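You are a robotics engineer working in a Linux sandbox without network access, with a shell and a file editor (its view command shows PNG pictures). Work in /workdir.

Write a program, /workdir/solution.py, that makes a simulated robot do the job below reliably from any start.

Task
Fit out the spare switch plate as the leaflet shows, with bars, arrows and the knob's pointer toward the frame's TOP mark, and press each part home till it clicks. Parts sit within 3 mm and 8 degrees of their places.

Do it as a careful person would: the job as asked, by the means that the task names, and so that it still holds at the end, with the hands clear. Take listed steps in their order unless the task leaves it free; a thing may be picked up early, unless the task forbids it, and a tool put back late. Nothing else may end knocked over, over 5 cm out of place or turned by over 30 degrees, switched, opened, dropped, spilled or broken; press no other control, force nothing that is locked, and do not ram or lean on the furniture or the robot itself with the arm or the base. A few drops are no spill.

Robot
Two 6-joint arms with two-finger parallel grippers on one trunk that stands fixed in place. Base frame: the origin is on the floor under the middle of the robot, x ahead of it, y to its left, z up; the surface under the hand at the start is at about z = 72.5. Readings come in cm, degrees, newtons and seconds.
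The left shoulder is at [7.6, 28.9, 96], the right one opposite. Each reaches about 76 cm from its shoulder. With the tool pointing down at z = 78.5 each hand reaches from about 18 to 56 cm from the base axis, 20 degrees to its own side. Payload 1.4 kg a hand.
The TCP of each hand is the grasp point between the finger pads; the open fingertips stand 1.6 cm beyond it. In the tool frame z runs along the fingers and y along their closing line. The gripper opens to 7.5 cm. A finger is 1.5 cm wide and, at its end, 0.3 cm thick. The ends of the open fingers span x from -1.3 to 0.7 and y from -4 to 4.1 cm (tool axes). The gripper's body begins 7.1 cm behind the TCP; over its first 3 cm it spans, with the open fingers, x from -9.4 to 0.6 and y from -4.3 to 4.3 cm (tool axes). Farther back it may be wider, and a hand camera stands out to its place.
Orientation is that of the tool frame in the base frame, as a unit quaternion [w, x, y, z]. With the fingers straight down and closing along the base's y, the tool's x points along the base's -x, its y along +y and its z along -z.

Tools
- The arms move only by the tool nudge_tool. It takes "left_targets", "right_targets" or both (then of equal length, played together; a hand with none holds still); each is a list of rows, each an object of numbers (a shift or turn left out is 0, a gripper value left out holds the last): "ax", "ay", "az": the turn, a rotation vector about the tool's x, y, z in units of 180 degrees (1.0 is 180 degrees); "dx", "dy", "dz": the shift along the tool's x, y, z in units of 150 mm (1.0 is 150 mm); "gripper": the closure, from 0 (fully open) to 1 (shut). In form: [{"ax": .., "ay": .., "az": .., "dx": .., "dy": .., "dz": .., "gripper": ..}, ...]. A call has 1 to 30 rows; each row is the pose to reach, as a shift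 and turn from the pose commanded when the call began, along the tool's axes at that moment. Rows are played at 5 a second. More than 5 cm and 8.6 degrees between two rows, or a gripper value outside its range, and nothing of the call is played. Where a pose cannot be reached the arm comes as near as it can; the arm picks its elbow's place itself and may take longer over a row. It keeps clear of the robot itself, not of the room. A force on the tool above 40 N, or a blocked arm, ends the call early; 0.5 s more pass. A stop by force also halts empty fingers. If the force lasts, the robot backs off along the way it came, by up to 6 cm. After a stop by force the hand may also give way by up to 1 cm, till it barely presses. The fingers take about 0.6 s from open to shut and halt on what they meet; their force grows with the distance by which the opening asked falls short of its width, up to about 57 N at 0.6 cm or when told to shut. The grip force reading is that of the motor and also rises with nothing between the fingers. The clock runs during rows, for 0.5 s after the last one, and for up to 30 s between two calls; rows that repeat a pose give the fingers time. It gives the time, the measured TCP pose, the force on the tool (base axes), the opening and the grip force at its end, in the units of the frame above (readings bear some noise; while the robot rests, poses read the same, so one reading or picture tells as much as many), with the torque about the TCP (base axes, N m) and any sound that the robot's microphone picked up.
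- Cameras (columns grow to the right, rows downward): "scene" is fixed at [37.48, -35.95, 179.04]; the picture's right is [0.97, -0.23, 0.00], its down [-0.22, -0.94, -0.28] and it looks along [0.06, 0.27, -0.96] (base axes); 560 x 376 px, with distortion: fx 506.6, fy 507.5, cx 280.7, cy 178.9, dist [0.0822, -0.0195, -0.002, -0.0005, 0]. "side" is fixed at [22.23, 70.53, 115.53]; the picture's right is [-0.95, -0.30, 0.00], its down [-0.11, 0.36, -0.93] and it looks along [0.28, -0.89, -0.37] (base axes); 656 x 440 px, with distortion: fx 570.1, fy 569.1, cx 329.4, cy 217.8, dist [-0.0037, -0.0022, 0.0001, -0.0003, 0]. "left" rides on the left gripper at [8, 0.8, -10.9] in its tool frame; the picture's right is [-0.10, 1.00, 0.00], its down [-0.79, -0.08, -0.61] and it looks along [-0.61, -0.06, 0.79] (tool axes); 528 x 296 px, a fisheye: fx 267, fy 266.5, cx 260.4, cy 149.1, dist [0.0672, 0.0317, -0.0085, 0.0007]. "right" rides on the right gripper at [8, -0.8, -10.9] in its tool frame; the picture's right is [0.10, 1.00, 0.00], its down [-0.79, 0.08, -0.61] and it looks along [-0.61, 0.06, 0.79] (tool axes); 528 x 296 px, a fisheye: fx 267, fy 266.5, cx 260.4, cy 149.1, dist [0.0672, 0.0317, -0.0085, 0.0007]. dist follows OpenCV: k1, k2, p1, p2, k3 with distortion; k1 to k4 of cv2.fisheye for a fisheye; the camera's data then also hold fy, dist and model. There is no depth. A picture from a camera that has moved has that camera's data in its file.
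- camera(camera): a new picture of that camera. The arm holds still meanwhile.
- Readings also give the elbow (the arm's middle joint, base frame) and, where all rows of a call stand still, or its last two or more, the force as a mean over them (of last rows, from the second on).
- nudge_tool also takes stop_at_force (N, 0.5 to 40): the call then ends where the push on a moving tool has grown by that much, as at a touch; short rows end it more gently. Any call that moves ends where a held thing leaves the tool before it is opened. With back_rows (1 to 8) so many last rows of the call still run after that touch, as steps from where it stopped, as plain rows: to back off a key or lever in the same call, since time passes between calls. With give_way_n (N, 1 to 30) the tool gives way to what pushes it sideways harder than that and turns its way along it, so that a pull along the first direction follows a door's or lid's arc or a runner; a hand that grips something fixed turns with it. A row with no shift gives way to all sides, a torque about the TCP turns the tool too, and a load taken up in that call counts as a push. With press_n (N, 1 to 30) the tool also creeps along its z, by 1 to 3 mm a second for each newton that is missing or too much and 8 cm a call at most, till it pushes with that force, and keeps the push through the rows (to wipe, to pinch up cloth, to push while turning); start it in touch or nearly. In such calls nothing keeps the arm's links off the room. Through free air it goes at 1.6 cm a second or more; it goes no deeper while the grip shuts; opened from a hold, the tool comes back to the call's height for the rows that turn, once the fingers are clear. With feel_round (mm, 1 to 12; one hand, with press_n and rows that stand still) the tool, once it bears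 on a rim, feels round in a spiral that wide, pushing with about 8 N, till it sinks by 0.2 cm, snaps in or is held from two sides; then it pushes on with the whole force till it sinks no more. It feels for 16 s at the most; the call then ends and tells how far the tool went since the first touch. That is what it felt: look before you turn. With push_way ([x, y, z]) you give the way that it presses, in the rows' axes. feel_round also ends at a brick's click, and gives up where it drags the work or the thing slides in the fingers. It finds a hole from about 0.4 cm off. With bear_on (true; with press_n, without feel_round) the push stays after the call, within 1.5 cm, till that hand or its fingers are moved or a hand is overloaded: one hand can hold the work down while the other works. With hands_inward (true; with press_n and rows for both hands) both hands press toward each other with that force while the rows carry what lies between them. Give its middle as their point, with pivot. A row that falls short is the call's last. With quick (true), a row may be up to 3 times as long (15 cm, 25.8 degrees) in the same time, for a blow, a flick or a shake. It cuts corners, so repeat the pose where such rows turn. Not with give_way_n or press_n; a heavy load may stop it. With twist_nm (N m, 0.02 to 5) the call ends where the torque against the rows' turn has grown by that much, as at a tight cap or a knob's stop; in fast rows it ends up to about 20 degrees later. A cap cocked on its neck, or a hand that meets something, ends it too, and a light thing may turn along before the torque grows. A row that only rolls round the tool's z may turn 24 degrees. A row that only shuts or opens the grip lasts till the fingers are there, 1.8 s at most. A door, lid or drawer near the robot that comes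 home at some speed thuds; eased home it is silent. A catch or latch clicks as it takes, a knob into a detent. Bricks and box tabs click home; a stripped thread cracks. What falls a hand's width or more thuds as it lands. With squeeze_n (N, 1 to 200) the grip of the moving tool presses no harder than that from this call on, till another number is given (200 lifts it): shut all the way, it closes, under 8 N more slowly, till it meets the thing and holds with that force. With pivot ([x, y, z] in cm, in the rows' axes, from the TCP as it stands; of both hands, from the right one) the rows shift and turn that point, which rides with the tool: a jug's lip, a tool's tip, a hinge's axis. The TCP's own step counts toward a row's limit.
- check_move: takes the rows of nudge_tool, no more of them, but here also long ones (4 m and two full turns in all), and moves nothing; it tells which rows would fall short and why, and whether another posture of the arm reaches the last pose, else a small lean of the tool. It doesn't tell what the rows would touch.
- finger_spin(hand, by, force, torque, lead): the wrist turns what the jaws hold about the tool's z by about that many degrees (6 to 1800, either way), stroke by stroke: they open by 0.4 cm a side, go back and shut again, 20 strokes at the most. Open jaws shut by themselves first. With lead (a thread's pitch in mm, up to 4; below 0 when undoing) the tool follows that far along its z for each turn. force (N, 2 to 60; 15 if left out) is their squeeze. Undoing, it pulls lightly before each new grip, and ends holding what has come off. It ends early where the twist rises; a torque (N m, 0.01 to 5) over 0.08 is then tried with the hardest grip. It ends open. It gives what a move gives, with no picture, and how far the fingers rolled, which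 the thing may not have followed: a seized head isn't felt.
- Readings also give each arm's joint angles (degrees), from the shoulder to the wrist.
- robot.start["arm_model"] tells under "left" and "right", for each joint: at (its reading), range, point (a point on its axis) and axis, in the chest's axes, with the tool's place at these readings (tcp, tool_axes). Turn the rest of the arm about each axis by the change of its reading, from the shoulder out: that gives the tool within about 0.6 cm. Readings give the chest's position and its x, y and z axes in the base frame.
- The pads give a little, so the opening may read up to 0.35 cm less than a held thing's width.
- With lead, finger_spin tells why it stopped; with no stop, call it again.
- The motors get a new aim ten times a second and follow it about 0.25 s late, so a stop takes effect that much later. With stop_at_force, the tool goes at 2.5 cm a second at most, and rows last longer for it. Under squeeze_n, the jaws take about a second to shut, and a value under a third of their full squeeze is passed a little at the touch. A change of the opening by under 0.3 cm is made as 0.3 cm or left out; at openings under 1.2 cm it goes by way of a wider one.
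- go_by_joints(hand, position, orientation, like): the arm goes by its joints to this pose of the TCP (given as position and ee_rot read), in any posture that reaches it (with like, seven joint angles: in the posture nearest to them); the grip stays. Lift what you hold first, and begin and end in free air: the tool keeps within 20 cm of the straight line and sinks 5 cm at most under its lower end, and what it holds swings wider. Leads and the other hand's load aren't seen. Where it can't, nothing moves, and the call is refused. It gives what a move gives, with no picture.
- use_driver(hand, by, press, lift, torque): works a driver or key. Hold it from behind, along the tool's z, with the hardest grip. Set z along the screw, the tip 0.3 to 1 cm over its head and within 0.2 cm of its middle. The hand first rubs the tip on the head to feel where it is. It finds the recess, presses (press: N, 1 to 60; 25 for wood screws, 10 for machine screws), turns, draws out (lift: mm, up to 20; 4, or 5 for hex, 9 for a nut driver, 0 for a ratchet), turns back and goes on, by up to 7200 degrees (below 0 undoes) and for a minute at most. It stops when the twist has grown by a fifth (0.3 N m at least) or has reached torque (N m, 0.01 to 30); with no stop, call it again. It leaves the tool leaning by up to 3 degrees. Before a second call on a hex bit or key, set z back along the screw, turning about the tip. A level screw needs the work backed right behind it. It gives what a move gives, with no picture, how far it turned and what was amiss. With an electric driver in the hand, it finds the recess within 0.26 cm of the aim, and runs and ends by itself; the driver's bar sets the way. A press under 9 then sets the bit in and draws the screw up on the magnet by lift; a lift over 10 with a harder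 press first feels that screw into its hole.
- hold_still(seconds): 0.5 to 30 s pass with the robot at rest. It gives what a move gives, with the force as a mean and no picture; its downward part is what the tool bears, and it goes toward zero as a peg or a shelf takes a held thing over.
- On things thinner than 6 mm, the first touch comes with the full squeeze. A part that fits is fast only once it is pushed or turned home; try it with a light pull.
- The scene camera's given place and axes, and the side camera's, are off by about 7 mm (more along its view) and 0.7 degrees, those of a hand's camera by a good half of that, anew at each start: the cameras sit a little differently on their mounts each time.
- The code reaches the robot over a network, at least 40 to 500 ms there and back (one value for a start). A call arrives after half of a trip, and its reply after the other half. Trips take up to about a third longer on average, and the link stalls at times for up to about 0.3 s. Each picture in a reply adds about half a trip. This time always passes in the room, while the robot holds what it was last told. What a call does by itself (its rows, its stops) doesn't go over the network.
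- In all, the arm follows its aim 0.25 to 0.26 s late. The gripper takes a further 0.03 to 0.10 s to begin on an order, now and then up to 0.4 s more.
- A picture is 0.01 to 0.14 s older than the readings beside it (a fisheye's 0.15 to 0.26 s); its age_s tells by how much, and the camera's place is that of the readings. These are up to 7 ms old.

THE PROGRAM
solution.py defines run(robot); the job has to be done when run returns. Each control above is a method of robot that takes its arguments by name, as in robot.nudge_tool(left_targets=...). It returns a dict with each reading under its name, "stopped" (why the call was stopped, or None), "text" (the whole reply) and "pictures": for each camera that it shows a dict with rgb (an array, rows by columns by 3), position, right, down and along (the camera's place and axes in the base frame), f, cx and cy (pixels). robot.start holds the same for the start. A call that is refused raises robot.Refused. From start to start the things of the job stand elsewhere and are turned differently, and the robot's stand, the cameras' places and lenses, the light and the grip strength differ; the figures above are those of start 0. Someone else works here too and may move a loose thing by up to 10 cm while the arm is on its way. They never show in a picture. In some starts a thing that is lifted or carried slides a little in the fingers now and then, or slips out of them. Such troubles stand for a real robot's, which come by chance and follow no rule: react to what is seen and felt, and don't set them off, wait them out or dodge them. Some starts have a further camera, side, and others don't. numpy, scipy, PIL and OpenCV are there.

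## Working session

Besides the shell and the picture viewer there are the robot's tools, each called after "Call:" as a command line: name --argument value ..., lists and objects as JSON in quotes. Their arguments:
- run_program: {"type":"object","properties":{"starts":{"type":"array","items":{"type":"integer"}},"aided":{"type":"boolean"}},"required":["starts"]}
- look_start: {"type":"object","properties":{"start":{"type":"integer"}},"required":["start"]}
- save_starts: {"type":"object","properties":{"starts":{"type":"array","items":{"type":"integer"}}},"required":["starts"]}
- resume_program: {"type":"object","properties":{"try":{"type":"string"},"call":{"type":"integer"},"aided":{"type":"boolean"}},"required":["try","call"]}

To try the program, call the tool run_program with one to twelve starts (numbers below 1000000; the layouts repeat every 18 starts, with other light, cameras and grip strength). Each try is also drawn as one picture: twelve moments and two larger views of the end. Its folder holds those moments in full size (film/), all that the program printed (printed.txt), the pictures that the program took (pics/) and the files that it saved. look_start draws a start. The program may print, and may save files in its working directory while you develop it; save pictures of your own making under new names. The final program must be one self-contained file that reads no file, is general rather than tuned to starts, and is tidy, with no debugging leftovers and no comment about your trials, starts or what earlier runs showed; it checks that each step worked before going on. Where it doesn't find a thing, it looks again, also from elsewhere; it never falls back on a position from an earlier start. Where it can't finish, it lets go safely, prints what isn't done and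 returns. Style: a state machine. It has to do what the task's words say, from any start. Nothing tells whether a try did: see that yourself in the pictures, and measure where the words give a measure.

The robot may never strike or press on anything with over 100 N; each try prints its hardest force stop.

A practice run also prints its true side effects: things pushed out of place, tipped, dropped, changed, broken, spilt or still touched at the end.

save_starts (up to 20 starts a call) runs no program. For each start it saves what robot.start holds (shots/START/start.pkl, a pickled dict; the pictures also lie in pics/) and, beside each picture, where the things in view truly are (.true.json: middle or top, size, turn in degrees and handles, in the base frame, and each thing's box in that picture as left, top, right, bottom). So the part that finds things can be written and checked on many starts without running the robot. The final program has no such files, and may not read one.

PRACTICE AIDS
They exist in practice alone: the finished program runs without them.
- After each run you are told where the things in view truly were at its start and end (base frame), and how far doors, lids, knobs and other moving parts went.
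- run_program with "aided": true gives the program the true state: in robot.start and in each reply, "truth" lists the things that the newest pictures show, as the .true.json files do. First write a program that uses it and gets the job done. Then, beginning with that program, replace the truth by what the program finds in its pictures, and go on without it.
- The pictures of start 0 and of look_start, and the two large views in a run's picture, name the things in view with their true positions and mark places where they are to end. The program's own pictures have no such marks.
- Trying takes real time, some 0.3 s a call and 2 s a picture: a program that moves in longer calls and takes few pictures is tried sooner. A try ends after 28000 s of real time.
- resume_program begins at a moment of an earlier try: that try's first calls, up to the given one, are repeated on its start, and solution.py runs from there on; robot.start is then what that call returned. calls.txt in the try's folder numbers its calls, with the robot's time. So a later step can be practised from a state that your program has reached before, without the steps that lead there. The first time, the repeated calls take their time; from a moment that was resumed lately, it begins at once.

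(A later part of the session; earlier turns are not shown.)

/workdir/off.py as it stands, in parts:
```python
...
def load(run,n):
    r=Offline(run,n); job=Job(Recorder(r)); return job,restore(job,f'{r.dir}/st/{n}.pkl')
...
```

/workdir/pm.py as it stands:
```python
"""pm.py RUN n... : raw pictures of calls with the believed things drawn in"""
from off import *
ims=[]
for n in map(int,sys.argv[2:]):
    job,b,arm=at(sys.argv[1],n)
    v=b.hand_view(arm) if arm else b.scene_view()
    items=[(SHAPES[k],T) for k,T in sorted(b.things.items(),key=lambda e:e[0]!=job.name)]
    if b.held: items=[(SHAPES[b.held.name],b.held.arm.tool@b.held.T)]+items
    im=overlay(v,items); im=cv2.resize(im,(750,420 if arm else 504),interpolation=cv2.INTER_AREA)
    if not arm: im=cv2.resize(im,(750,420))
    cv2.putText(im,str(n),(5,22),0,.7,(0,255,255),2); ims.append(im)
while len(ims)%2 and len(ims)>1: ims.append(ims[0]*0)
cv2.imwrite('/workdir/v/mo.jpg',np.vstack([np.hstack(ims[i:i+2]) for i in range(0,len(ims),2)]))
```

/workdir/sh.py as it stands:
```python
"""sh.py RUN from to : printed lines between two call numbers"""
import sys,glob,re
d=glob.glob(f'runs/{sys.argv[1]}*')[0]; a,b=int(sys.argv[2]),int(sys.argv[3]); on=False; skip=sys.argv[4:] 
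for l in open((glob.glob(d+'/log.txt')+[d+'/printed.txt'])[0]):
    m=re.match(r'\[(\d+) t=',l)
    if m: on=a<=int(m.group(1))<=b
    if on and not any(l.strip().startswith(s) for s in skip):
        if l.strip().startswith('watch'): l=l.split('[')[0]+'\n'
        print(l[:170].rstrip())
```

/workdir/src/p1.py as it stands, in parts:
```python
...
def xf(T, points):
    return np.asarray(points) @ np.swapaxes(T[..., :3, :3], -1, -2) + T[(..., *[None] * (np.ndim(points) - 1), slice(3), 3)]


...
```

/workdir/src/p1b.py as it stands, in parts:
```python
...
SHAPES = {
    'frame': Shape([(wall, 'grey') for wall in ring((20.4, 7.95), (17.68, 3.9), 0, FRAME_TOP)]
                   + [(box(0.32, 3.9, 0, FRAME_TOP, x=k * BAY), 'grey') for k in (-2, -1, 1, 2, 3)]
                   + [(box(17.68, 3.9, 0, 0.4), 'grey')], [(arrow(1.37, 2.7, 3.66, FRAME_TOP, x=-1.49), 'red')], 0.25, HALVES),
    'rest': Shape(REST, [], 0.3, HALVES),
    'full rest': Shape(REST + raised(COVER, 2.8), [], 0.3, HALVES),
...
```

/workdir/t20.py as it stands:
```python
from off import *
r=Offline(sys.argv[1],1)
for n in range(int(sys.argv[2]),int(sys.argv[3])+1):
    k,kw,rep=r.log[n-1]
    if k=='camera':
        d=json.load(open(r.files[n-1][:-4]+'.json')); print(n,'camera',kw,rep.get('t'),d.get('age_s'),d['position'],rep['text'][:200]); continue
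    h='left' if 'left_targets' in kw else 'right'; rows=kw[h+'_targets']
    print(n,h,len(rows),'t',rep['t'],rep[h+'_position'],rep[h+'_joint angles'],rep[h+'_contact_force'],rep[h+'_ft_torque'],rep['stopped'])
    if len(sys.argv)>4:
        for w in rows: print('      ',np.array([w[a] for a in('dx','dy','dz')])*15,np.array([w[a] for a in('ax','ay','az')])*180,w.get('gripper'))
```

```bash
cd /workdir; cat src/p4.py; cat off.py
```

```text
# ---------------------------------------------------------------- finding things in a picture

WORK_AREA = (22.0, 79.0, -58.0, 54.0)
ON_TABLE = sigmas(0.6, 0.6, 0.003, 0.02, 0.02, 8)
SUPPORTS = {'frame': FRAME_TOP, 'rest': 2.8, 'board': 1.68}
GROUNDS = [list(MATERIALS).index(material) for material in ('table', 'mat', 'wood')]
RANDOM = np.random.default_rng(0)
Find = collections.namedtuple('Find', 'merit body camera')


def score(view, shape, poses, odds):
    """Sum of the odds over the pixels that the shape covers, for each of many poses."""
    C = (inv(view.T) @ poses).astype(np.float32)
    X = xf(C, shape.spots.astype(np.float32))
    facing = np.maximum(inv(C)[:, :3, 3] @ shape.spot_normals.T - (shape.spots * shape.spot_normals).sum(1), 0)
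    u, v = np.moveaxis(np.clip(view.project(X) + 0.5, 0, view.size - 1).astype(int), -1, 0)
    return (odds[shape.spot_materials, v, u] * facing * np.einsum('knc,knc->kn', X, X) ** -1.5).sum(1)


def jog(poses, pivot, information, size, count):
    """So many copies of the poses, each moved by a random twist about a pivot."""
    twists = RANDOM.normal(size=(count, 6)) @ np.linalg.cholesky(np.linalg.inv(information)).T
    return pivot @ twist(size * twists) @ inv(pivot) @ poses[np.arange(count) % len(poses)]


def climb(rate, poses, pivot, information, kept=6):
    """The best rated of the poses, bettered by ever smaller random twists."""
    for size in (1, 0.7, 0.5, 0.3, 0.2, 0):
        rates = np.concatenate([rate(part) for part in np.array_split(poses, len(poses) // 500 + 1)])
        best = poses[np.argsort(-rates)[:kept]]
        poses = np.concatenate([best, jog(best, pivot, information, size, 30 * kept)])
    return best[0]


def seek(view, bodies, others, pivot, information):
    """The motion, among those that the information leaves likely, after which the bodies' edges best meet the picture's."""
    scene, still = [(body.shape, inv(view.T) @ body.T) for body in bodies + others], np.eye(4)[None]
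    edges = [visible_edges(view, scene, i, 1.0) for i in range(len(bodies))]
    points = np.vstack([xf(body.T, body.shape.edge[index]) for body, (index, _) in zip(bodies, edges)])
    if len(points) < 10:
        return still[0]
    some, normals = slice(None, None, len(points) // 200 + 1), np.vstack([normals for _, normals in edges])
    points, facing = points[some], (np.arctan2(*normals[some].T[::-1]) * 8 / np.pi).round().astype(int) % 8

    def rate(motions):
        u, v = np.moveaxis(np.clip(view.project(xf(inv(view.T) @ motions, points)) + 0.5, 0, view.size - 1).astype(int), -1, 0)
        return view.ridges[facing, v, u].mean(1)

    return climb(rate, np.concatenate([still, jog(still, pivot, information, 1.3, 4000)]), pivot, 16 * information, 24)


def judge(view, bodies, body):
    """How well the picture's colours bear a body out, and how well its marks stand out; both up to 1."""
    shape, scene = body.shape, [(b.shape, inv(view.T) @ b.T) for b in bodies]
    corners = view.pixels(xf(body.T, shape.edge))
    step = max(1, int(np.sqrt(np.ptp(corners, axis=0).prod()) / 60))
    low, high = np.clip([corners.min(0) - 4 * step, corners.max(0) + 5 * step], 0, view.size).astype(int)
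    if (high - low).min() < 4:
        return -1.0, 0.0
    v, u = np.mgrid[low[1]:high[1]:step, low[0]:high[0]:step]
    _, owner, solid, material, _ = first_hits(scene, view.rays(np.c_[u.ravel(), v.ravel()]))
    owner, solid, material = [hit.reshape(u.shape) for hit in (owner, solid, material)]
    shown, odds, tones = view.hidden[v, u] == 0, view.odds[:, v, u], view.tones[v, u]
    own = shown & (owner == bodies.index(body))
    if own.sum() < 20:
        return -1.0, 0.0

    def around(mask, width):
        return (cv2.dilate(mask.astype(np.uint8), np.ones((2 * width + 1,) * 2, np.uint8)) > 0) & ~mask

    plain, halo = own & (solid < shape.plain), shown & (owner < 0) & around(own, 3) & ~around(own, 1)
    areas = [(m, plain & (material == m)) for m in np.unique(material[plain])]
    cores = [odds[m][area & ~around(~area, 1)] for m, area in areas]
    agreement = sum(core.sum() / (len(core) + 1) ** 0.5 for core in cores) / (1 + sum(len(core) ** 0.5 for core in cores))
    spill = sum(np.maximum(odds[m][halo & around(area, 3)], 0).sum() for m, area in areas) / (halo.sum() + 10)
    contrasts = []
    for k in range(shape.plain, len(shape.solids)):
        mark = own & (solid == k)
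        host = plain & around(mark, 3)
        if mark.any() and host.any():
            contrast = (tones[mark].mean(0) - np.median(tones[host], axis=0)) @ MARK_TONES[shape.solids[k][1]]
            contrasts.append(np.clip(contrast, -0.5, 1) * mark.sum() / (mark.sum() + 1))
    return agreement - spill, np.mean(contrasts) if contrasts else 0.5


MARK_TONES = {'hole': (-0.5, -1.5, -1.5), 'grey': (0.6, 0.6, 0.6), 'white': (0.5, 0.5, 0.5),
              'red': (2, -2, 0), 'yellow': (1, 1, -2), 'blue': (-2, 0, 2)}


def merit(view, bodies, body):
    """One figure for a fitted body: about 1 for the right thing in the right pose."""
    agreement, marks = judge(view, bodies, body)
    return 0.4 * agreement + 0.6 * body.match ** 2 + 0.2 * marks - 0.1


def blobs(view, odds, name, area, count):
    """Places on the table where the thing's telling material gathers."""
    shape = SHAPES[name]
    solid = shape.solids[1 if name.endswith(('switch', 'rocker', 'socket', 'regulator')) else 0]
    size = 0.3 * np.sqrt(np.ptp(solid[0], axis=0)[:2].prod()) if shape.radius < 5 else 2.5
    grid = np.moveaxis(np.mgrid[area[0] - 3:area[1] + 3:0.25, area[2] - 3:area[3] + 3:0.25], 0, -1)
    height = np.full(grid.shape[:2] + (1,), TABLE + min(shape.high[2], 2.5))
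    pixels = view.pixels(np.concatenate([grid, height], -1)).astype(np.float32)
    flat, bare = [cv2.remap(np.maximum(odds[materials].max(0), 0), pixels, None, cv2.INTER_LINEAR)
                  for materials in ([list(MATERIALS).index(solid[1])], GROUNDS)]
    blob = cv2.GaussianBlur(flat, (0, 0), 4 * size) - 0.9 * cv2.GaussianBlur(flat, (0, 0), 9 * size)
    blob *= np.minimum(1, 0.05 + 4 * cv2.GaussianBlur(bare, (0, 0), 4 * size + 5))
    peak = (blob == cv2.dilate(blob, np.ones((9, 9)))) & (blob > 0.02)
    peak[:12], peak[-12:], peak[:, :12], peak[:, -12:] = False, False, False, False
    return grid[peak][np.argsort(-blob[peak])[:count]]


def ground(points, things):
    """Height of what a thing lies on at each of these points."""
    z = np.full(len(points), TABLE)
    for name, height in SUPPORTS.items():
        if name in things:
            local = xf(inv(things[name]), np.c_[points[:, :2], z])
            z[(np.abs(local[:, :2]) < SHAPES[name].high[:2]).all(1)] = TABLE + height
    return z


def at_rest(shape, T):
    """The pose on the table into which a shape falls when it is let go."""
    rests = (shape.rests[:, None] @ shape.twins).reshape(-1, 4, 4)
    rest = rests[np.argmax(rests[:, 2, :3] @ T[2, :3])]
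    centre = xf(T, shape.centre)
    T = about(centre, align(T[:3, :3] @ rest[2, :3], UP)) @ T
    return shift(z=TABLE + xf(rest, shape.centre)[2] - centre[2]) @ T


def backdrop(view, things, name):
    """The other things as bodies, and the colour odds without what these account for."""
    others = [Body(SHAPES[other], T, measured=False) for other, T in things.items() if other != name]
    odds = view.odds.copy()
    for other in others:
        covered = view.outline(other.shape, other.T, 1) > 0
        for m in set(other.shape.materials) - set(GROUNDS):
            odds[m][covered] = np.minimum(odds[m][covered], 0)
    return others, odds


def best_turn(view, body, others, trust=0.2):
    """Fits a body, and tries the turns that leave its outline alike, trusting the given one. Gives the best Find."""
    expected, slack = view.T, None if view.prior is None or body.held else view.prior / 4
    fit(view, others + [body], slack, (4, 2.5, 1.5))
    if len(body.shape.turns) > len(body.shape.twins):
        turned = [body.moved(body.T, angle) for angle in body.shape.turns]
        body = max(turned, key=lambda option: sum(judge(view, others + [option], option)) + trust * (option is turned[0]))
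        guess, view.T = view.T, expected
        fit(view, others + [body], slack, (2, 1.5), guess)
    find, view.T = Find(merit(view, others + [body], body), body, view.T), expected
    return find


def best_fit(view, body, others, odds, information):
    """The best Find of a body from where it is expected, and from where its edges and its colours lead."""
    tinted = climb(lambda poses: score(view, body.shape, poses, odds), jog(body.T[None], body.pivot, information, 1.5, 1000),
                   body.pivot, 4 * information)
    guesses = body.T, seek(view, [body], others, body.pivot, information) @ body.T, tinted
    return max((best_turn(view, body.moved(T), others) for T in guesses), key=lambda find: find.merit)


def identify(view, name, place, things, others, odds, any_side):
    """The Find of a thing, if it were what lies at this place."""
    shape, found = SHAPES[name], []
    step = 0.7 if shape.radius < 5 else 1.5
    points = place + step * np.array([p for p in itertools.product(range(-2, 3), repeat=2) if np.hypot(*p) < 2.3])
    points = np.c_[points, ground(points, things)]
    for k, rest in enumerate(shape.rests if any_side and shape.radius < 5 else shape.rests[:1]):
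        poses = pose(p=points)[:, None] @ turn('z', np.arange(0, 360, 20 if shape.radius < 5 else 8)) @ rest
        T = climb(lambda options: score(view, shape, options, odds), poses.reshape(-1, 4, 4), shift(*place, TABLE),
                  sigmas(step / 2, step / 2, 1e-4, 1e-3, 1e-3, 30 / shape.radius))
        for angle in (0, np.pi)[:1 + (abs(rest[2, 2]) < 0.5)]:
            find = best_turn(view, Body(shape, about(xf(T, shape.centre), rot(angle * UP)) @ T, ON_TABLE), others, 0)
            found.append(find._replace(merit=find.merit - 0.03 * (k > 0)))
    return max(found, key=lambda find: find.merit)


def locate(view, names, things, area=WORK_AREA, any_side=False):
    """Searches a picture for those of the named things that are not known yet, the large ones first."""
    for group in SEARCH_ORDER:
        wanted = [name for name in group if name.replace('full ', '') in set(names) - set(things)]
        if not wanted:
            continue
        others, odds = backdrop(view, things, None)
        places, options = [], {}
        for name in wanted:
            for place in blobs(view, odds, name, area, len(wanted) + 2):
                near = [k for k, other in enumerate(places) if np.linalg.norm(other - place) < 2.2] + [len(places)]
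                places.append(place)
                options.setdefault((name, near[0]), identify(view, name, place, things, others, odds, any_side))
        gains = np.array([[max(options.get((name, k), (0,))[0] - FOUND, 0) for k in range(len(places))] for name in wanted])
        for i, k in zip(*linear_sum_assignment(-gains)):
            if gains[i, k] > 0:
                things[wanted[i].replace('full ', '')] = options[wanted[i], k].body.T
                LOG.append((wanted[i], gains[i, k] + FOUND))
                if wanted[i] == 'full rest':
                    things['cover'] = things['rest'] @ shift(z=SUPPORTS['rest'])


SEARCH_ORDER = [('full rest',), ('frame',), ('rest',), ('cover',), ('full board',), ('board',), ('guard',),
                ('blue switch', 'blue rocker'), ('yellow switch', 'yellow rocker'), ('red switch', 'red rocker'),
                ('socket', 'regulator', 'blank', 'knob')]
THINGS = ['frame', 'rest', 'board', *LEAFLET]
FOUND, STILL_THERE, OUTLINED = 0.5, 0.33, 0.45
LOG = []
"""offline replay: job,state=load('015',114)"""
import glob,json,os,sys,pickle
for f in sorted(glob.glob('/workdir/src/p*.py'))+['/workdir/x/rec.py']: exec(compile(open(f).read(),f,'exec'))
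os.makedirs('/tmp/off',exist_ok=True); os.chdir('/tmp/off')
def load_pic(f):
    d=json.load(open(f[:-4]+'.json')); d['rgb']=cv2.imread(f)[...,::-1].copy(); return d
class Offline:
    class Refused(Exception): pass
    def __init__(s,run,n):
        s.dir=glob.glob(f'/workdir/runs/{run}*')[0]; s.log=pickle.load(open(s.dir+'/rec.pkl','rb'))
        s.base=min(int(os.path.basename(f)[:-4]) for f in glob.glob(s.dir+'/st/*.pkl'))
        cams=[i for i,e in enumerate(s.log) if e[0]=='camera']; files=sorted(glob.glob(s.dir+'/pics/*.png'),key=lambda f:int(os.path.basename(f).split('_')[0]))[-len(cams):]
        s.files=dict(zip(cams,files)); s.k=n-s.base; s.start=next(e[2] for e in s.log[:s.k][::-1]+s.log if 'left_position' in e[2])
    def nudge_tool(s,**kw):
        if s.k>=len(s.log): raise Stop
        if s.log[s.k][0]!='camera': s.k+=1
        return next(e[2] for e in s.log[:s.k][::-1] if 'left_position' in e[2])
    def camera(s,camera):
        while s.log[s.k][0]!='camera': s.k+=1
        s.k+=1; assert s.log[s.k-1][1]['camera']==camera; return {'pictures':{camera:load_pic(s.files[s.k-1])}}
def load(run,n):
    r=Offline(run,n); job=Job(Recorder(r)); return job,restore(job,f'{r.dir}/st/{n}.pkl')
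def at(run,n):
    """job ready to take the picture of call n"""
    d=glob.glob(f'/workdir/runs/{run}*')[0]; m=max(k for k in (int(os.path.basename(f)[:-4]) for f in glob.glob(d+'/st/*.pkl')) if k<n)
    job,_=load(run,m); r=job.bench.robot.r; r.k=n-1-r.base; job.bench.robot.n=n-1
    for a in job.bench.arms.values(): a.note(next(e[2] for e in r.log[:r.k][::-1]+[(0,0,r.start)] if 'left_position' in e[2])); a.aim=a.q
    return job,job.bench,job.bench.arms.get(r.log[r.k][1]['camera'])
def show(view,items,f='/workdir/v/o.jpg'): cv2.imwrite(f,overlay(view,items))
```

```bash
cd /workdir; cp -r src /tmp/src_ctx9; python3 sh.py 029_start25 570 700 recheck settle | cut -c1-220 | head -90
```

```text
[574 t=1366 cpu=102] guard check
    bearing [0.82] 243
    in line or loose [(0.88, 0.92), (0.87, 0.92)] [-0.   -0.   -0.03  0.01  0.55  0.15] [ 0.04 -0.    0.02  0.58  0.6   0.37]
    inspect guard 0.88 0.92 105 [-0.   -0.   -0.02 -0.01  0.54  0.2 ]
[576 t=1368 cpu=103] guard choose
[576 t=1368 cpu=103] knob survey
[577 t=1368 cpu=103] knob look
    observe knob [('knob', 0.87, 0.95), ('knob', 0.83, 0.94)]
    around []
    camera [ 0.07 -0.04  0.17 -0.13 -0.32  0.02]
[579 t=1375 cpu=104] knob grasp
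[579 t=1375 cpu=106] knob fetch
    drag left [-24.48  79.91  48.03   3.29  -4.48  93.65] [-15.43 -18.39   0.  ]
    observe knob [('knob', 0.89, 0.98)]
    around []
    camera [ 0.04 -0.01  0.12 -0.11 -0.18  0.01]
    dragged [-15.06 -16.39  -1.05] [4.6, -3.1, -0.1]
[588 t=1410 cpu=107] knob look
    observe knob [('knob', -0.28, 0.07), ('knob', -0.12, 0.3)]
[592 t=1425 cpu=108] knob survey
    knob 0.8736890029907226
[595 t=1434 cpu=109] knob look
    observe knob [('knob', 0.5, 0.79), ('knob', 0.71, 0.92)]
    around []
    camera [ 0.08  0.03  0.13  0.1  -0.26 -0.02]
[597 t=1443 cpu=110] knob grasp
[597 t=1443 cpu=112] knob fetch
    drag left [-25.96  77.53  50.68   2.84  -3.31  92.72] [-11.57 -13.79   0.  ]
    observe knob [('knob', 0.47, 0.84)]
    around []
    camera [ 0.03  0.03  0.12  0.11 -0.2   0.07]
    dragged [-11.97 -12.19  -1.91] [-6.4, 9.7, 4.4]
[608 t=1486 cpu=113] knob look
    observe knob [('knob', -0.28, 0.1), ('knob', -0.29, 0.23)]
[612 t=1501 cpu=113] knob survey
    knob 0.9018405866622926
[615 t=1510 cpu=115] knob look
    observe knob [('knob', 0.83, 0.99), ('knob', 0.79, 0.98)]
    around []
    camera [ 0.03 -0.    0.09 -0.01 -0.11 -0.01]
[617 t=1518 cpu=115] knob grasp
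[617 t=1518 cpu=117] knob fetch
    drag right [ 24.88  81.01  39.13  17.33  -6.88 102.95] [-2.57  3.06  0.  ]
    observe knob [('knob', 0.64, 0.8)]
    around []
    camera [ 0.06  0.01  0.16  0.11 -0.23 -0.03]
    dragged [-1.67  2.15  0.23] [5.0, 0.7, 1.4]
[627 t=1558 cpu=119] knob look
    observe knob [('knob', 0.83, 0.99), ('knob', 0.8, 0.99)]
    around []
    camera [ 0.05  0.    0.1  -0.01 -0.18  0.04]
[631 t=1572 cpu=119] knob grasp
[631 t=1572 cpu=122] knob fetch
    drag left [-21.71  75.28  49.91  15.99   4.01 -95.05] [0. 4. 0.]
    observe knob [('knob', 0.66, 0.83)]
    around []
    camera [-0.   -0.01  0.   -0.03 -0.02 -0.01]
    dragged [-0.18  3.09  0.08] [8.0, -4.5, -0.3]
[639 t=1601 cpu=123] knob look
    observe knob [('knob', 0.86, 0.99), ('knob', 0.82, 0.98)]
    around [('rest', 0.71, 164), ('cover', 0.72, 101)]
    camera [ 0.02 -0.04  0.09 -0.29 -0.01  0.06]
[641 t=1605 cpu=124] knob grasp
[641 t=1605 cpu=126] knob fetch
    drag left [-20.62  77.36  39.38  29.15   6.74 -68.6 ] [0. 4. 0.]
    observe knob [('knob', 0.72, 0.87)]
    around [('rest', 0.73, 128), ('cover', 0.0, 0)]
    camera [ 0.04 -0.11  0.07 -0.61 -0.09  0.02]
    dragged [-0.02  2.88  0.2 ] [0.2, -2.0, 2.4]
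[649 t=1632 cpu=127] knob look
    observe knob [('knob', 0.85, 1.0), ('knob', 0.8, 0.98)]
    around [('rest', 0.73, 232), ('frame', 0.39, 41), ('cover', 0.05, 147)]
    camera [ 0.   -0.01  0.16 -0.11 -0.01 -0.08]
[651 t=1635 cpu=127] knob grasp
[651 t=1635 cpu=130] knob fetch
    drag left [-16.23  73.6   47.21  30.13   0.68 -90.88] [-3.76  1.37  0.  ]
    observe knob [('knob', 0.65, 0.82)]
    around [('rest', 0.84, 75), ('frame', 1.0, 34), ('cover', 0.8, 10)]
    camera [ 0.   -0.02  0.08 -0.21  0.05  0.01]
[654 t=1647 cpu=130] knob look
    observe knob [('knob', 0.83, 1.0), ('knob', 0.78, 0.98)]
    around [('rest', 0.76, 221), ('frame', 0.31, 59), ('cover', 0.15, 182)]
    camera [ 0.02 -0.03  0.12 -0.17 -0.06 -0.01]
[656 t=1651 cpu=131] knob grasp
[656 t=1651 cpu=133] knob fetch
    drag left [-16.27  73.36  47.7   29.87   0.63 -90.9 ] [-3.76  1.37  0.  ]
    observe knob [('knob', 0.6, 0.76)]
    around [('rest', 1.0, 84), ('frame', 1.0, 39), ('cover', 0.78, 18)]
    camera [-0.01 -0.03  0.11 -0.25  0.07 -0.01]
    dragged [-3.29  1.13  0.08] [3.6, -0.9, 1.3]
```

```bash
cd /workdir; ls runs/029_start25/; python3 pm.py 029_start25 579 583 592 597 612 617 651; cat runs/029_start25/printed.txt | tail -30
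```

```text
calls.txt
film
film.png
log.txt
o0017.jpg
o0019.jpg
o0021.jpg
o0023.jpg
o0026.jpg
o0028.jpg
o0030.jpg
o0032.jpg
o0037.jpg
o0040.jpg
o0045.jpg
o0047.jpg
o0048.jpg
o0050.jpg
o0053.jpg
o0058.jpg
o0068.jpg
o0071.jpg
o0074.jpg
o0079.jpg
o0081.jpg
o0082.jpg
o0084.jpg
o0087.jpg
o0092.jpg
o0102.jpg
o0106.jpg
o0111.jpg
o0116.jpg
o0118.jpg
o0119.jpg
o0121.jpg
o0124.jpg
o0129.jpg
o0143.jpg
o0145.jpg
o0155.jpg
o0158.jpg
o0161.jpg
o0166.jpg
o0168.jpg
o0175.jpg
o0178.jpg
o0183.jpg
o0185.jpg
o0186.jpg
o0190.jpg
o0193.jpg
o0198.jpg
o0208.jpg
o0211.jpg
o0214.jpg
o0219.jpg
o0221.jpg
o0228.jpg
o0231.jpg
o0236.jpg
o0238.jpg
o0239.jpg
o0242.jpg
o0245.jpg
o0250.jpg
o0261.jpg
o0265.jpg
o0268.jpg
o0274.jpg
o0276.jpg
o0283.jpg
o0287.jpg
o0292.jpg
o0294.jpg
o0295.jpg
o0297.jpg
o0300.jpg
o0305.jpg
o0315.jpg
o0318.jpg
o0321.jpg
o0326.jpg
o0328.jpg
o0329.jpg
o0331.jpg
o0334.jpg
o0339.jpg
o0352.jpg
o0356.jpg
o0359.jpg
o0365.jpg
o0367.jpg
o0374.jpg
o0379.jpg
o0384.jpg
o0387.jpg
o0388.jpg
o0390.jpg
o0392.jpg
o0394.jpg
o0396.jpg
o0399.jpg
o0404.jpg
o0413.jpg
o0417.jpg
o0420.jpg
o0425.jpg
o0427.jpg
o0434.jpg
o0439.jpg
o0444.jpg
o0446.jpg
o0447.jpg
o0449.jpg
o0451.jpg
o0453.jpg
o0455.jpg
o0458.jpg
o0463.jpg
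o0473.jpg
o0477.jpg
o0480.jpg
o0487.jpg
o0489.jpg
o0490.jpg
o0493.jpg
o0495.jpg
o0497.jpg
o0499.jpg
o0502.jpg
o0508.jpg
o0517.jpg
o0520.jpg
o0523.jpg
o0528.jpg
o0530.jpg
o0531.jpg
o0533.jpg
o0535.jpg
o0537.jpg
o0539.jpg
o0544.jpg
o0546.jpg
o0548.jpg
o0549.jpg
o0551.jpg
o0553.jpg
o0555.jpg
o0557.jpg
o0562.jpg
o0567.jpg
o0576.jpg
o0579.jpg
o0582.jpg
o0597.jpg
o0602.jpg
o0617.jpg
o0622.jpg
o0631.jpg
o0634.jpg
o0641.jpg
o0644.jpg
o0651.jpg
o0654.jpg
o0656.jpg
o0659.jpg
pics
printed.txt
rec.pkl
solution.py
st
blue switch @102: sv lk gr ca in pr ck pr(143) * ck(153)
guard @517: sv lk gr ca ga in ca ga(548) in(554) pr * ck
knob @576: sv lk gr FETCH(579) lk sv(592) lk(595) gr FETCH(597) lk(608) sv(612) lk(615) gr(617) FETCH(617) lk(627) gr(631) FETCH(631) lk(639) gr(641) FETCH(641) lk(649) gr(651) FETCH(651) lk(654) gr(656) FETCH(656) lk(664) <STOPPED>Traceback (most recent call last):
  File "/workdir/pm.py", line 5, in <module>
    job,b,arm=at(sys.argv[1],n)
              ~~^^^^^^^^^^^^^^^
  File "/workdir/off.py", line 28, in at
    return job,job.bench,job.bench.arms.get(r.log[r.k][1]['camera'])
                                            ~~~~~~~~~~~~~^^^^^^^^^^
KeyError: 'camera'
```

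```bash
cd /workdir; python3 pm.py 029_start25 579 582 592 597 617 651; cat pm.py
```

```text
"""pm.py RUN n... : raw pictures of calls with the believed things drawn in"""
from off import *
ims=[]
for n in map(int,sys.argv[2:]):
    job,b,arm=at(sys.argv[1],n)
    v=b.hand_view(arm) if arm else b.scene_view()
    items=[(SHAPES[k],T) for k,T in sorted(b.things.items(),key=lambda e:e[0]!=job.name)]
    if b.held: items=[(SHAPES[b.held.name],b.held.arm.tool@b.held.T)]+items
    im=overlay(v,items); im=cv2.resize(im,(750,420 if arm else 504),interpolation=cv2.INTER_AREA)
    if not arm: im=cv2.resize(im,(750,420))
    cv2.putText(im,str(n),(5,22),0,.7,(0,255,255),2); ims.append(im)
while len(ims)%2 and len(ims)>1: ims.append(ims[0]*0)
cv2.imwrite('/workdir/v/mo.jpg',np.vstack([np.hstack(ims[i:i+2]) for i in range(0,len(ims),2)]))
```

View /workdir/runs/029_start25/film.png

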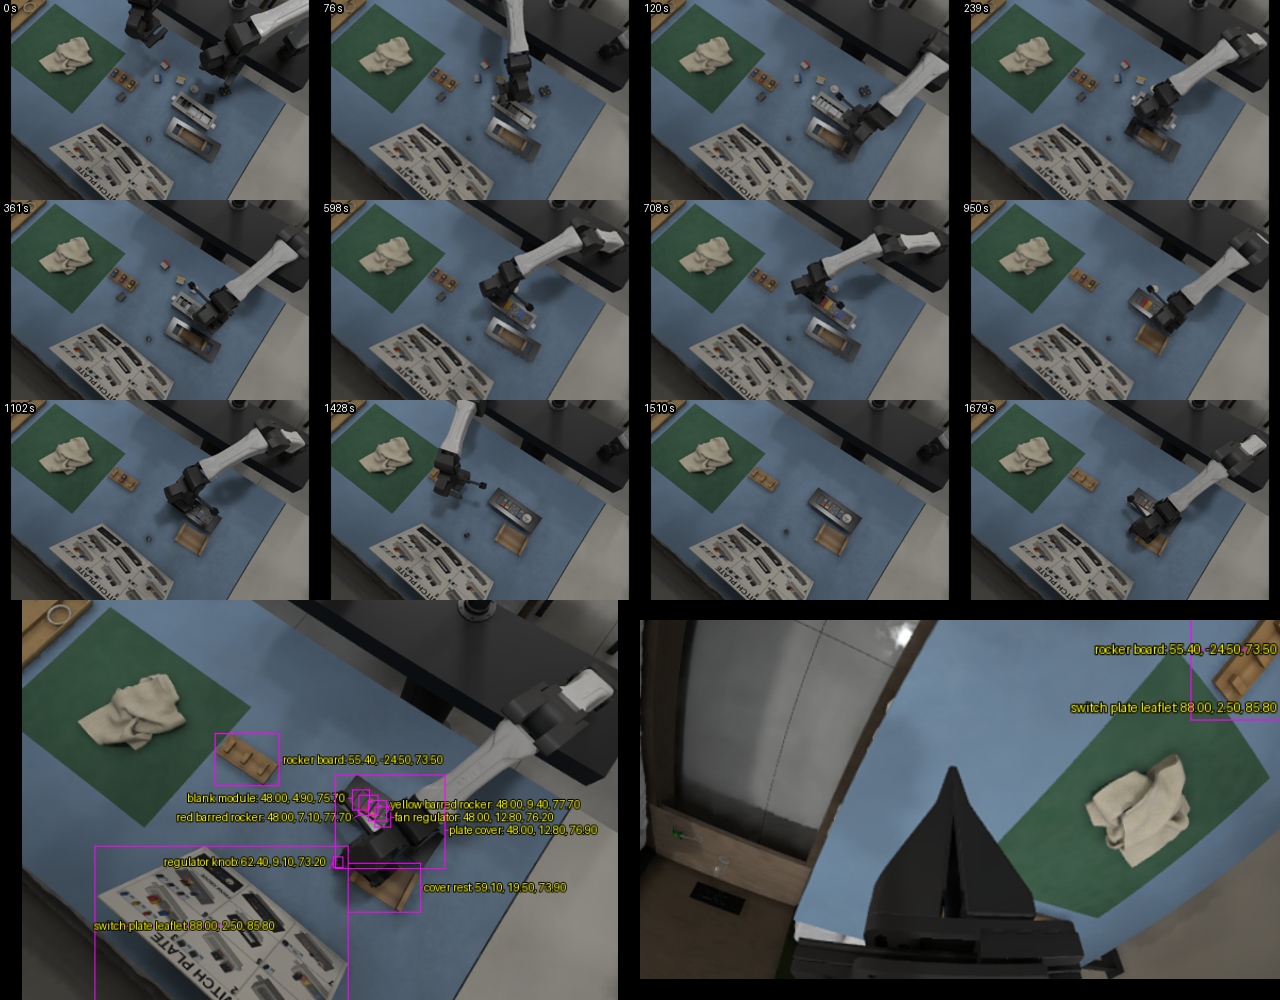

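View /workdir/v/mo.jpg

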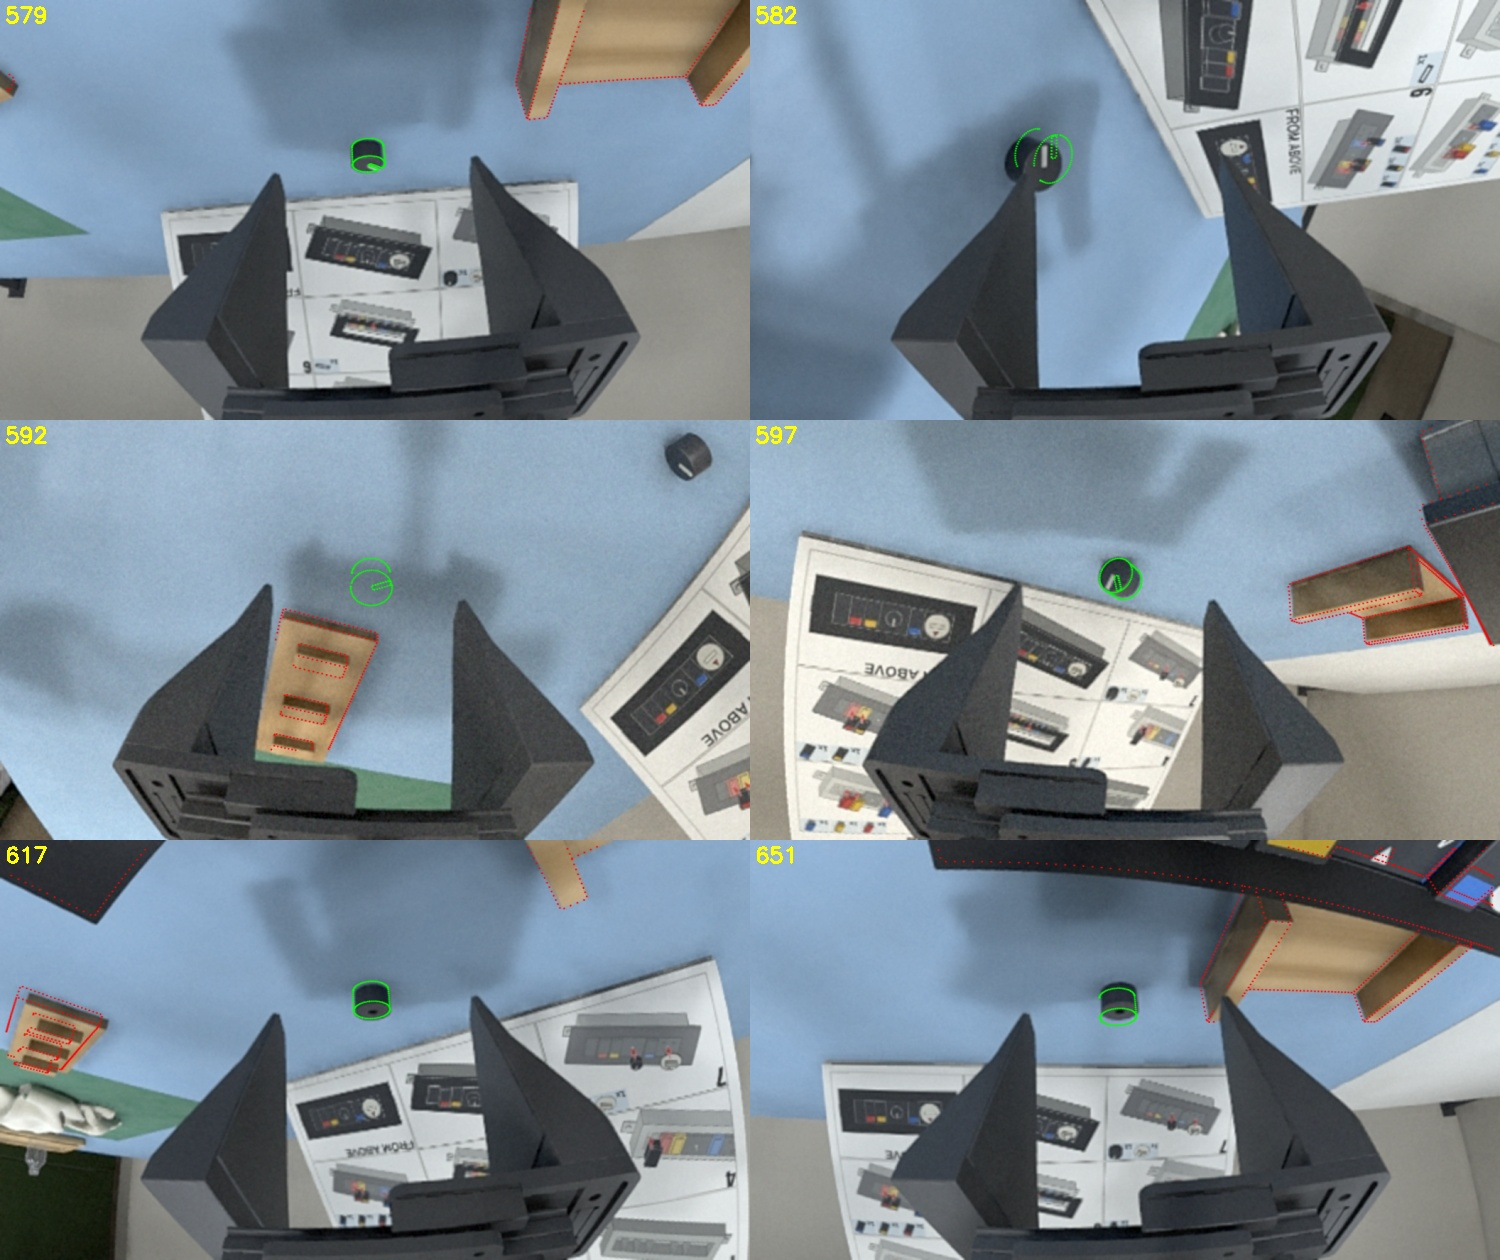

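```bash
cd /workdir; cat > t24.py <<'E'
from off import *
for n in (579,597,617,631,641,651,656):
    job,_=load('029_start25',n); T=job.things['knob']; print(n,xf(T,SHAPES['knob'].centre),T[:3,2],np.degrees(np.arctan2(T[1,1],T[0,1])))
E
python3 t24.py; cat t16.py; python3 t20.py 029_start25 583 590
```

```text
579 [70.57  4.29 73.24] [ 0. -0.  1.] 44.409172983058134
597 [69.71  3.1  73.68] [0.46 0.89 0.  ] 152.38847353318894
617 [68.59  1.38 73.24] [-0. -0. -1.] -121.68129129898344
631 [66.69  3.05 73.24] [-0. -0. -1.] -124.49800122845838
641 [65.8   5.94 73.24] [-0. -0. -1.] -125.27581171452316
651 [65.32  8.9  73.24] [-0. -0. -1.] -125.79001402581673
656 [65.25  8.88 73.24] [-0. -0. -1.] -136.49317841427114
exec(open('tp.py').read().split("if __name__")[0]); np.set_printoptions(precision=1,suppress=True)
for i,n in ((2,'yellow switch'),(2,'blank'),(7,'knob'),(13,'red switch'),(11,'blue switch'),(15,'guard')):
    th=dict(L[i])
    for m in LEAFLET:
        if m==n: break
        th[m]=seat_of(m,th)
    for k in range(3):
        t=time.time(); p=Plan(rig,n,th); d=p.drag(th[n])
        if d is None: print(i,n,'none'); break
        th[n]=pose(p=d[2])@th[n]; o=walk(n,dict(th))[0]; print(i,n,d[0],joints(d[0],d[1]),d[2],o,round(time.time()-t))
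        if '!' not in o: break
583 left 4 t 1391.7 [70.9, 4.42, 79.17] [24.0, 73.9, 0.0, 49.2, 8.1, 85.3, -94.1] [-1.7, 0.5, -0.1] [-0.05, 0.0, 0.0] None
584 left 17 t 1396.0 [70.32, 4.5, 75.73] [23.0, 76.1, 0.0, 52.9, 2.6, 81.0, -97.7] [2.2, -0.7, 0.0] [0.01, 0.04, 0.0] None
585 left 3 t 1397.6 [70.47, 4.45, 74.93] [23.0, 77.7, 0.0, 51.5, 2.2, 81.0, -97.7] [-3.5, 1.3, 1.6] [0.01, -0.03, -0.04] None
586 left 30 t 1404.6 [60.89, -5.34, 73.49] [38.2, 72.4, 0.0, 65.9, -5.5, 96.0, -86.9] [4.0, 0.7, 0.5] [-0.01, -0.08, 0.06] None
587 left 12 t 1407.9 [55.29, -11.92, 73.57] [47.2, 72.9, 0.0, 64.0, -2.9, 101.8, -81.2] [4.6, -3.1, -0.1] [0.08, 0.0, 0.1] None
588 left 7 t 1410.3 [54.95, -11.87, 77.34] [47.3, 67.1, 0.0, 65.9, 1.9, 101.8, -81.1] [-1.2, 0.4, -0.7] [-0.02, -0.04, -0.01] None
589 left 30 t 1417.3 [25.88, 52.4, 96.5] [-46.0, 8.2, 0.0, 98.4, 65.6, 91.8, -9.8] [-2.7, -2.7, -1.0] [0.07, -0.05, -0.05] None
590 left 5 t 1419.3 [18.94, 50.54, 98.56] [-57.7, 0.4, 0.0, 102.4, 74.1, 90.1, 0.0] [-0.2, -0.5, -0.1] [0.05, 0.0, -0.02] None
```

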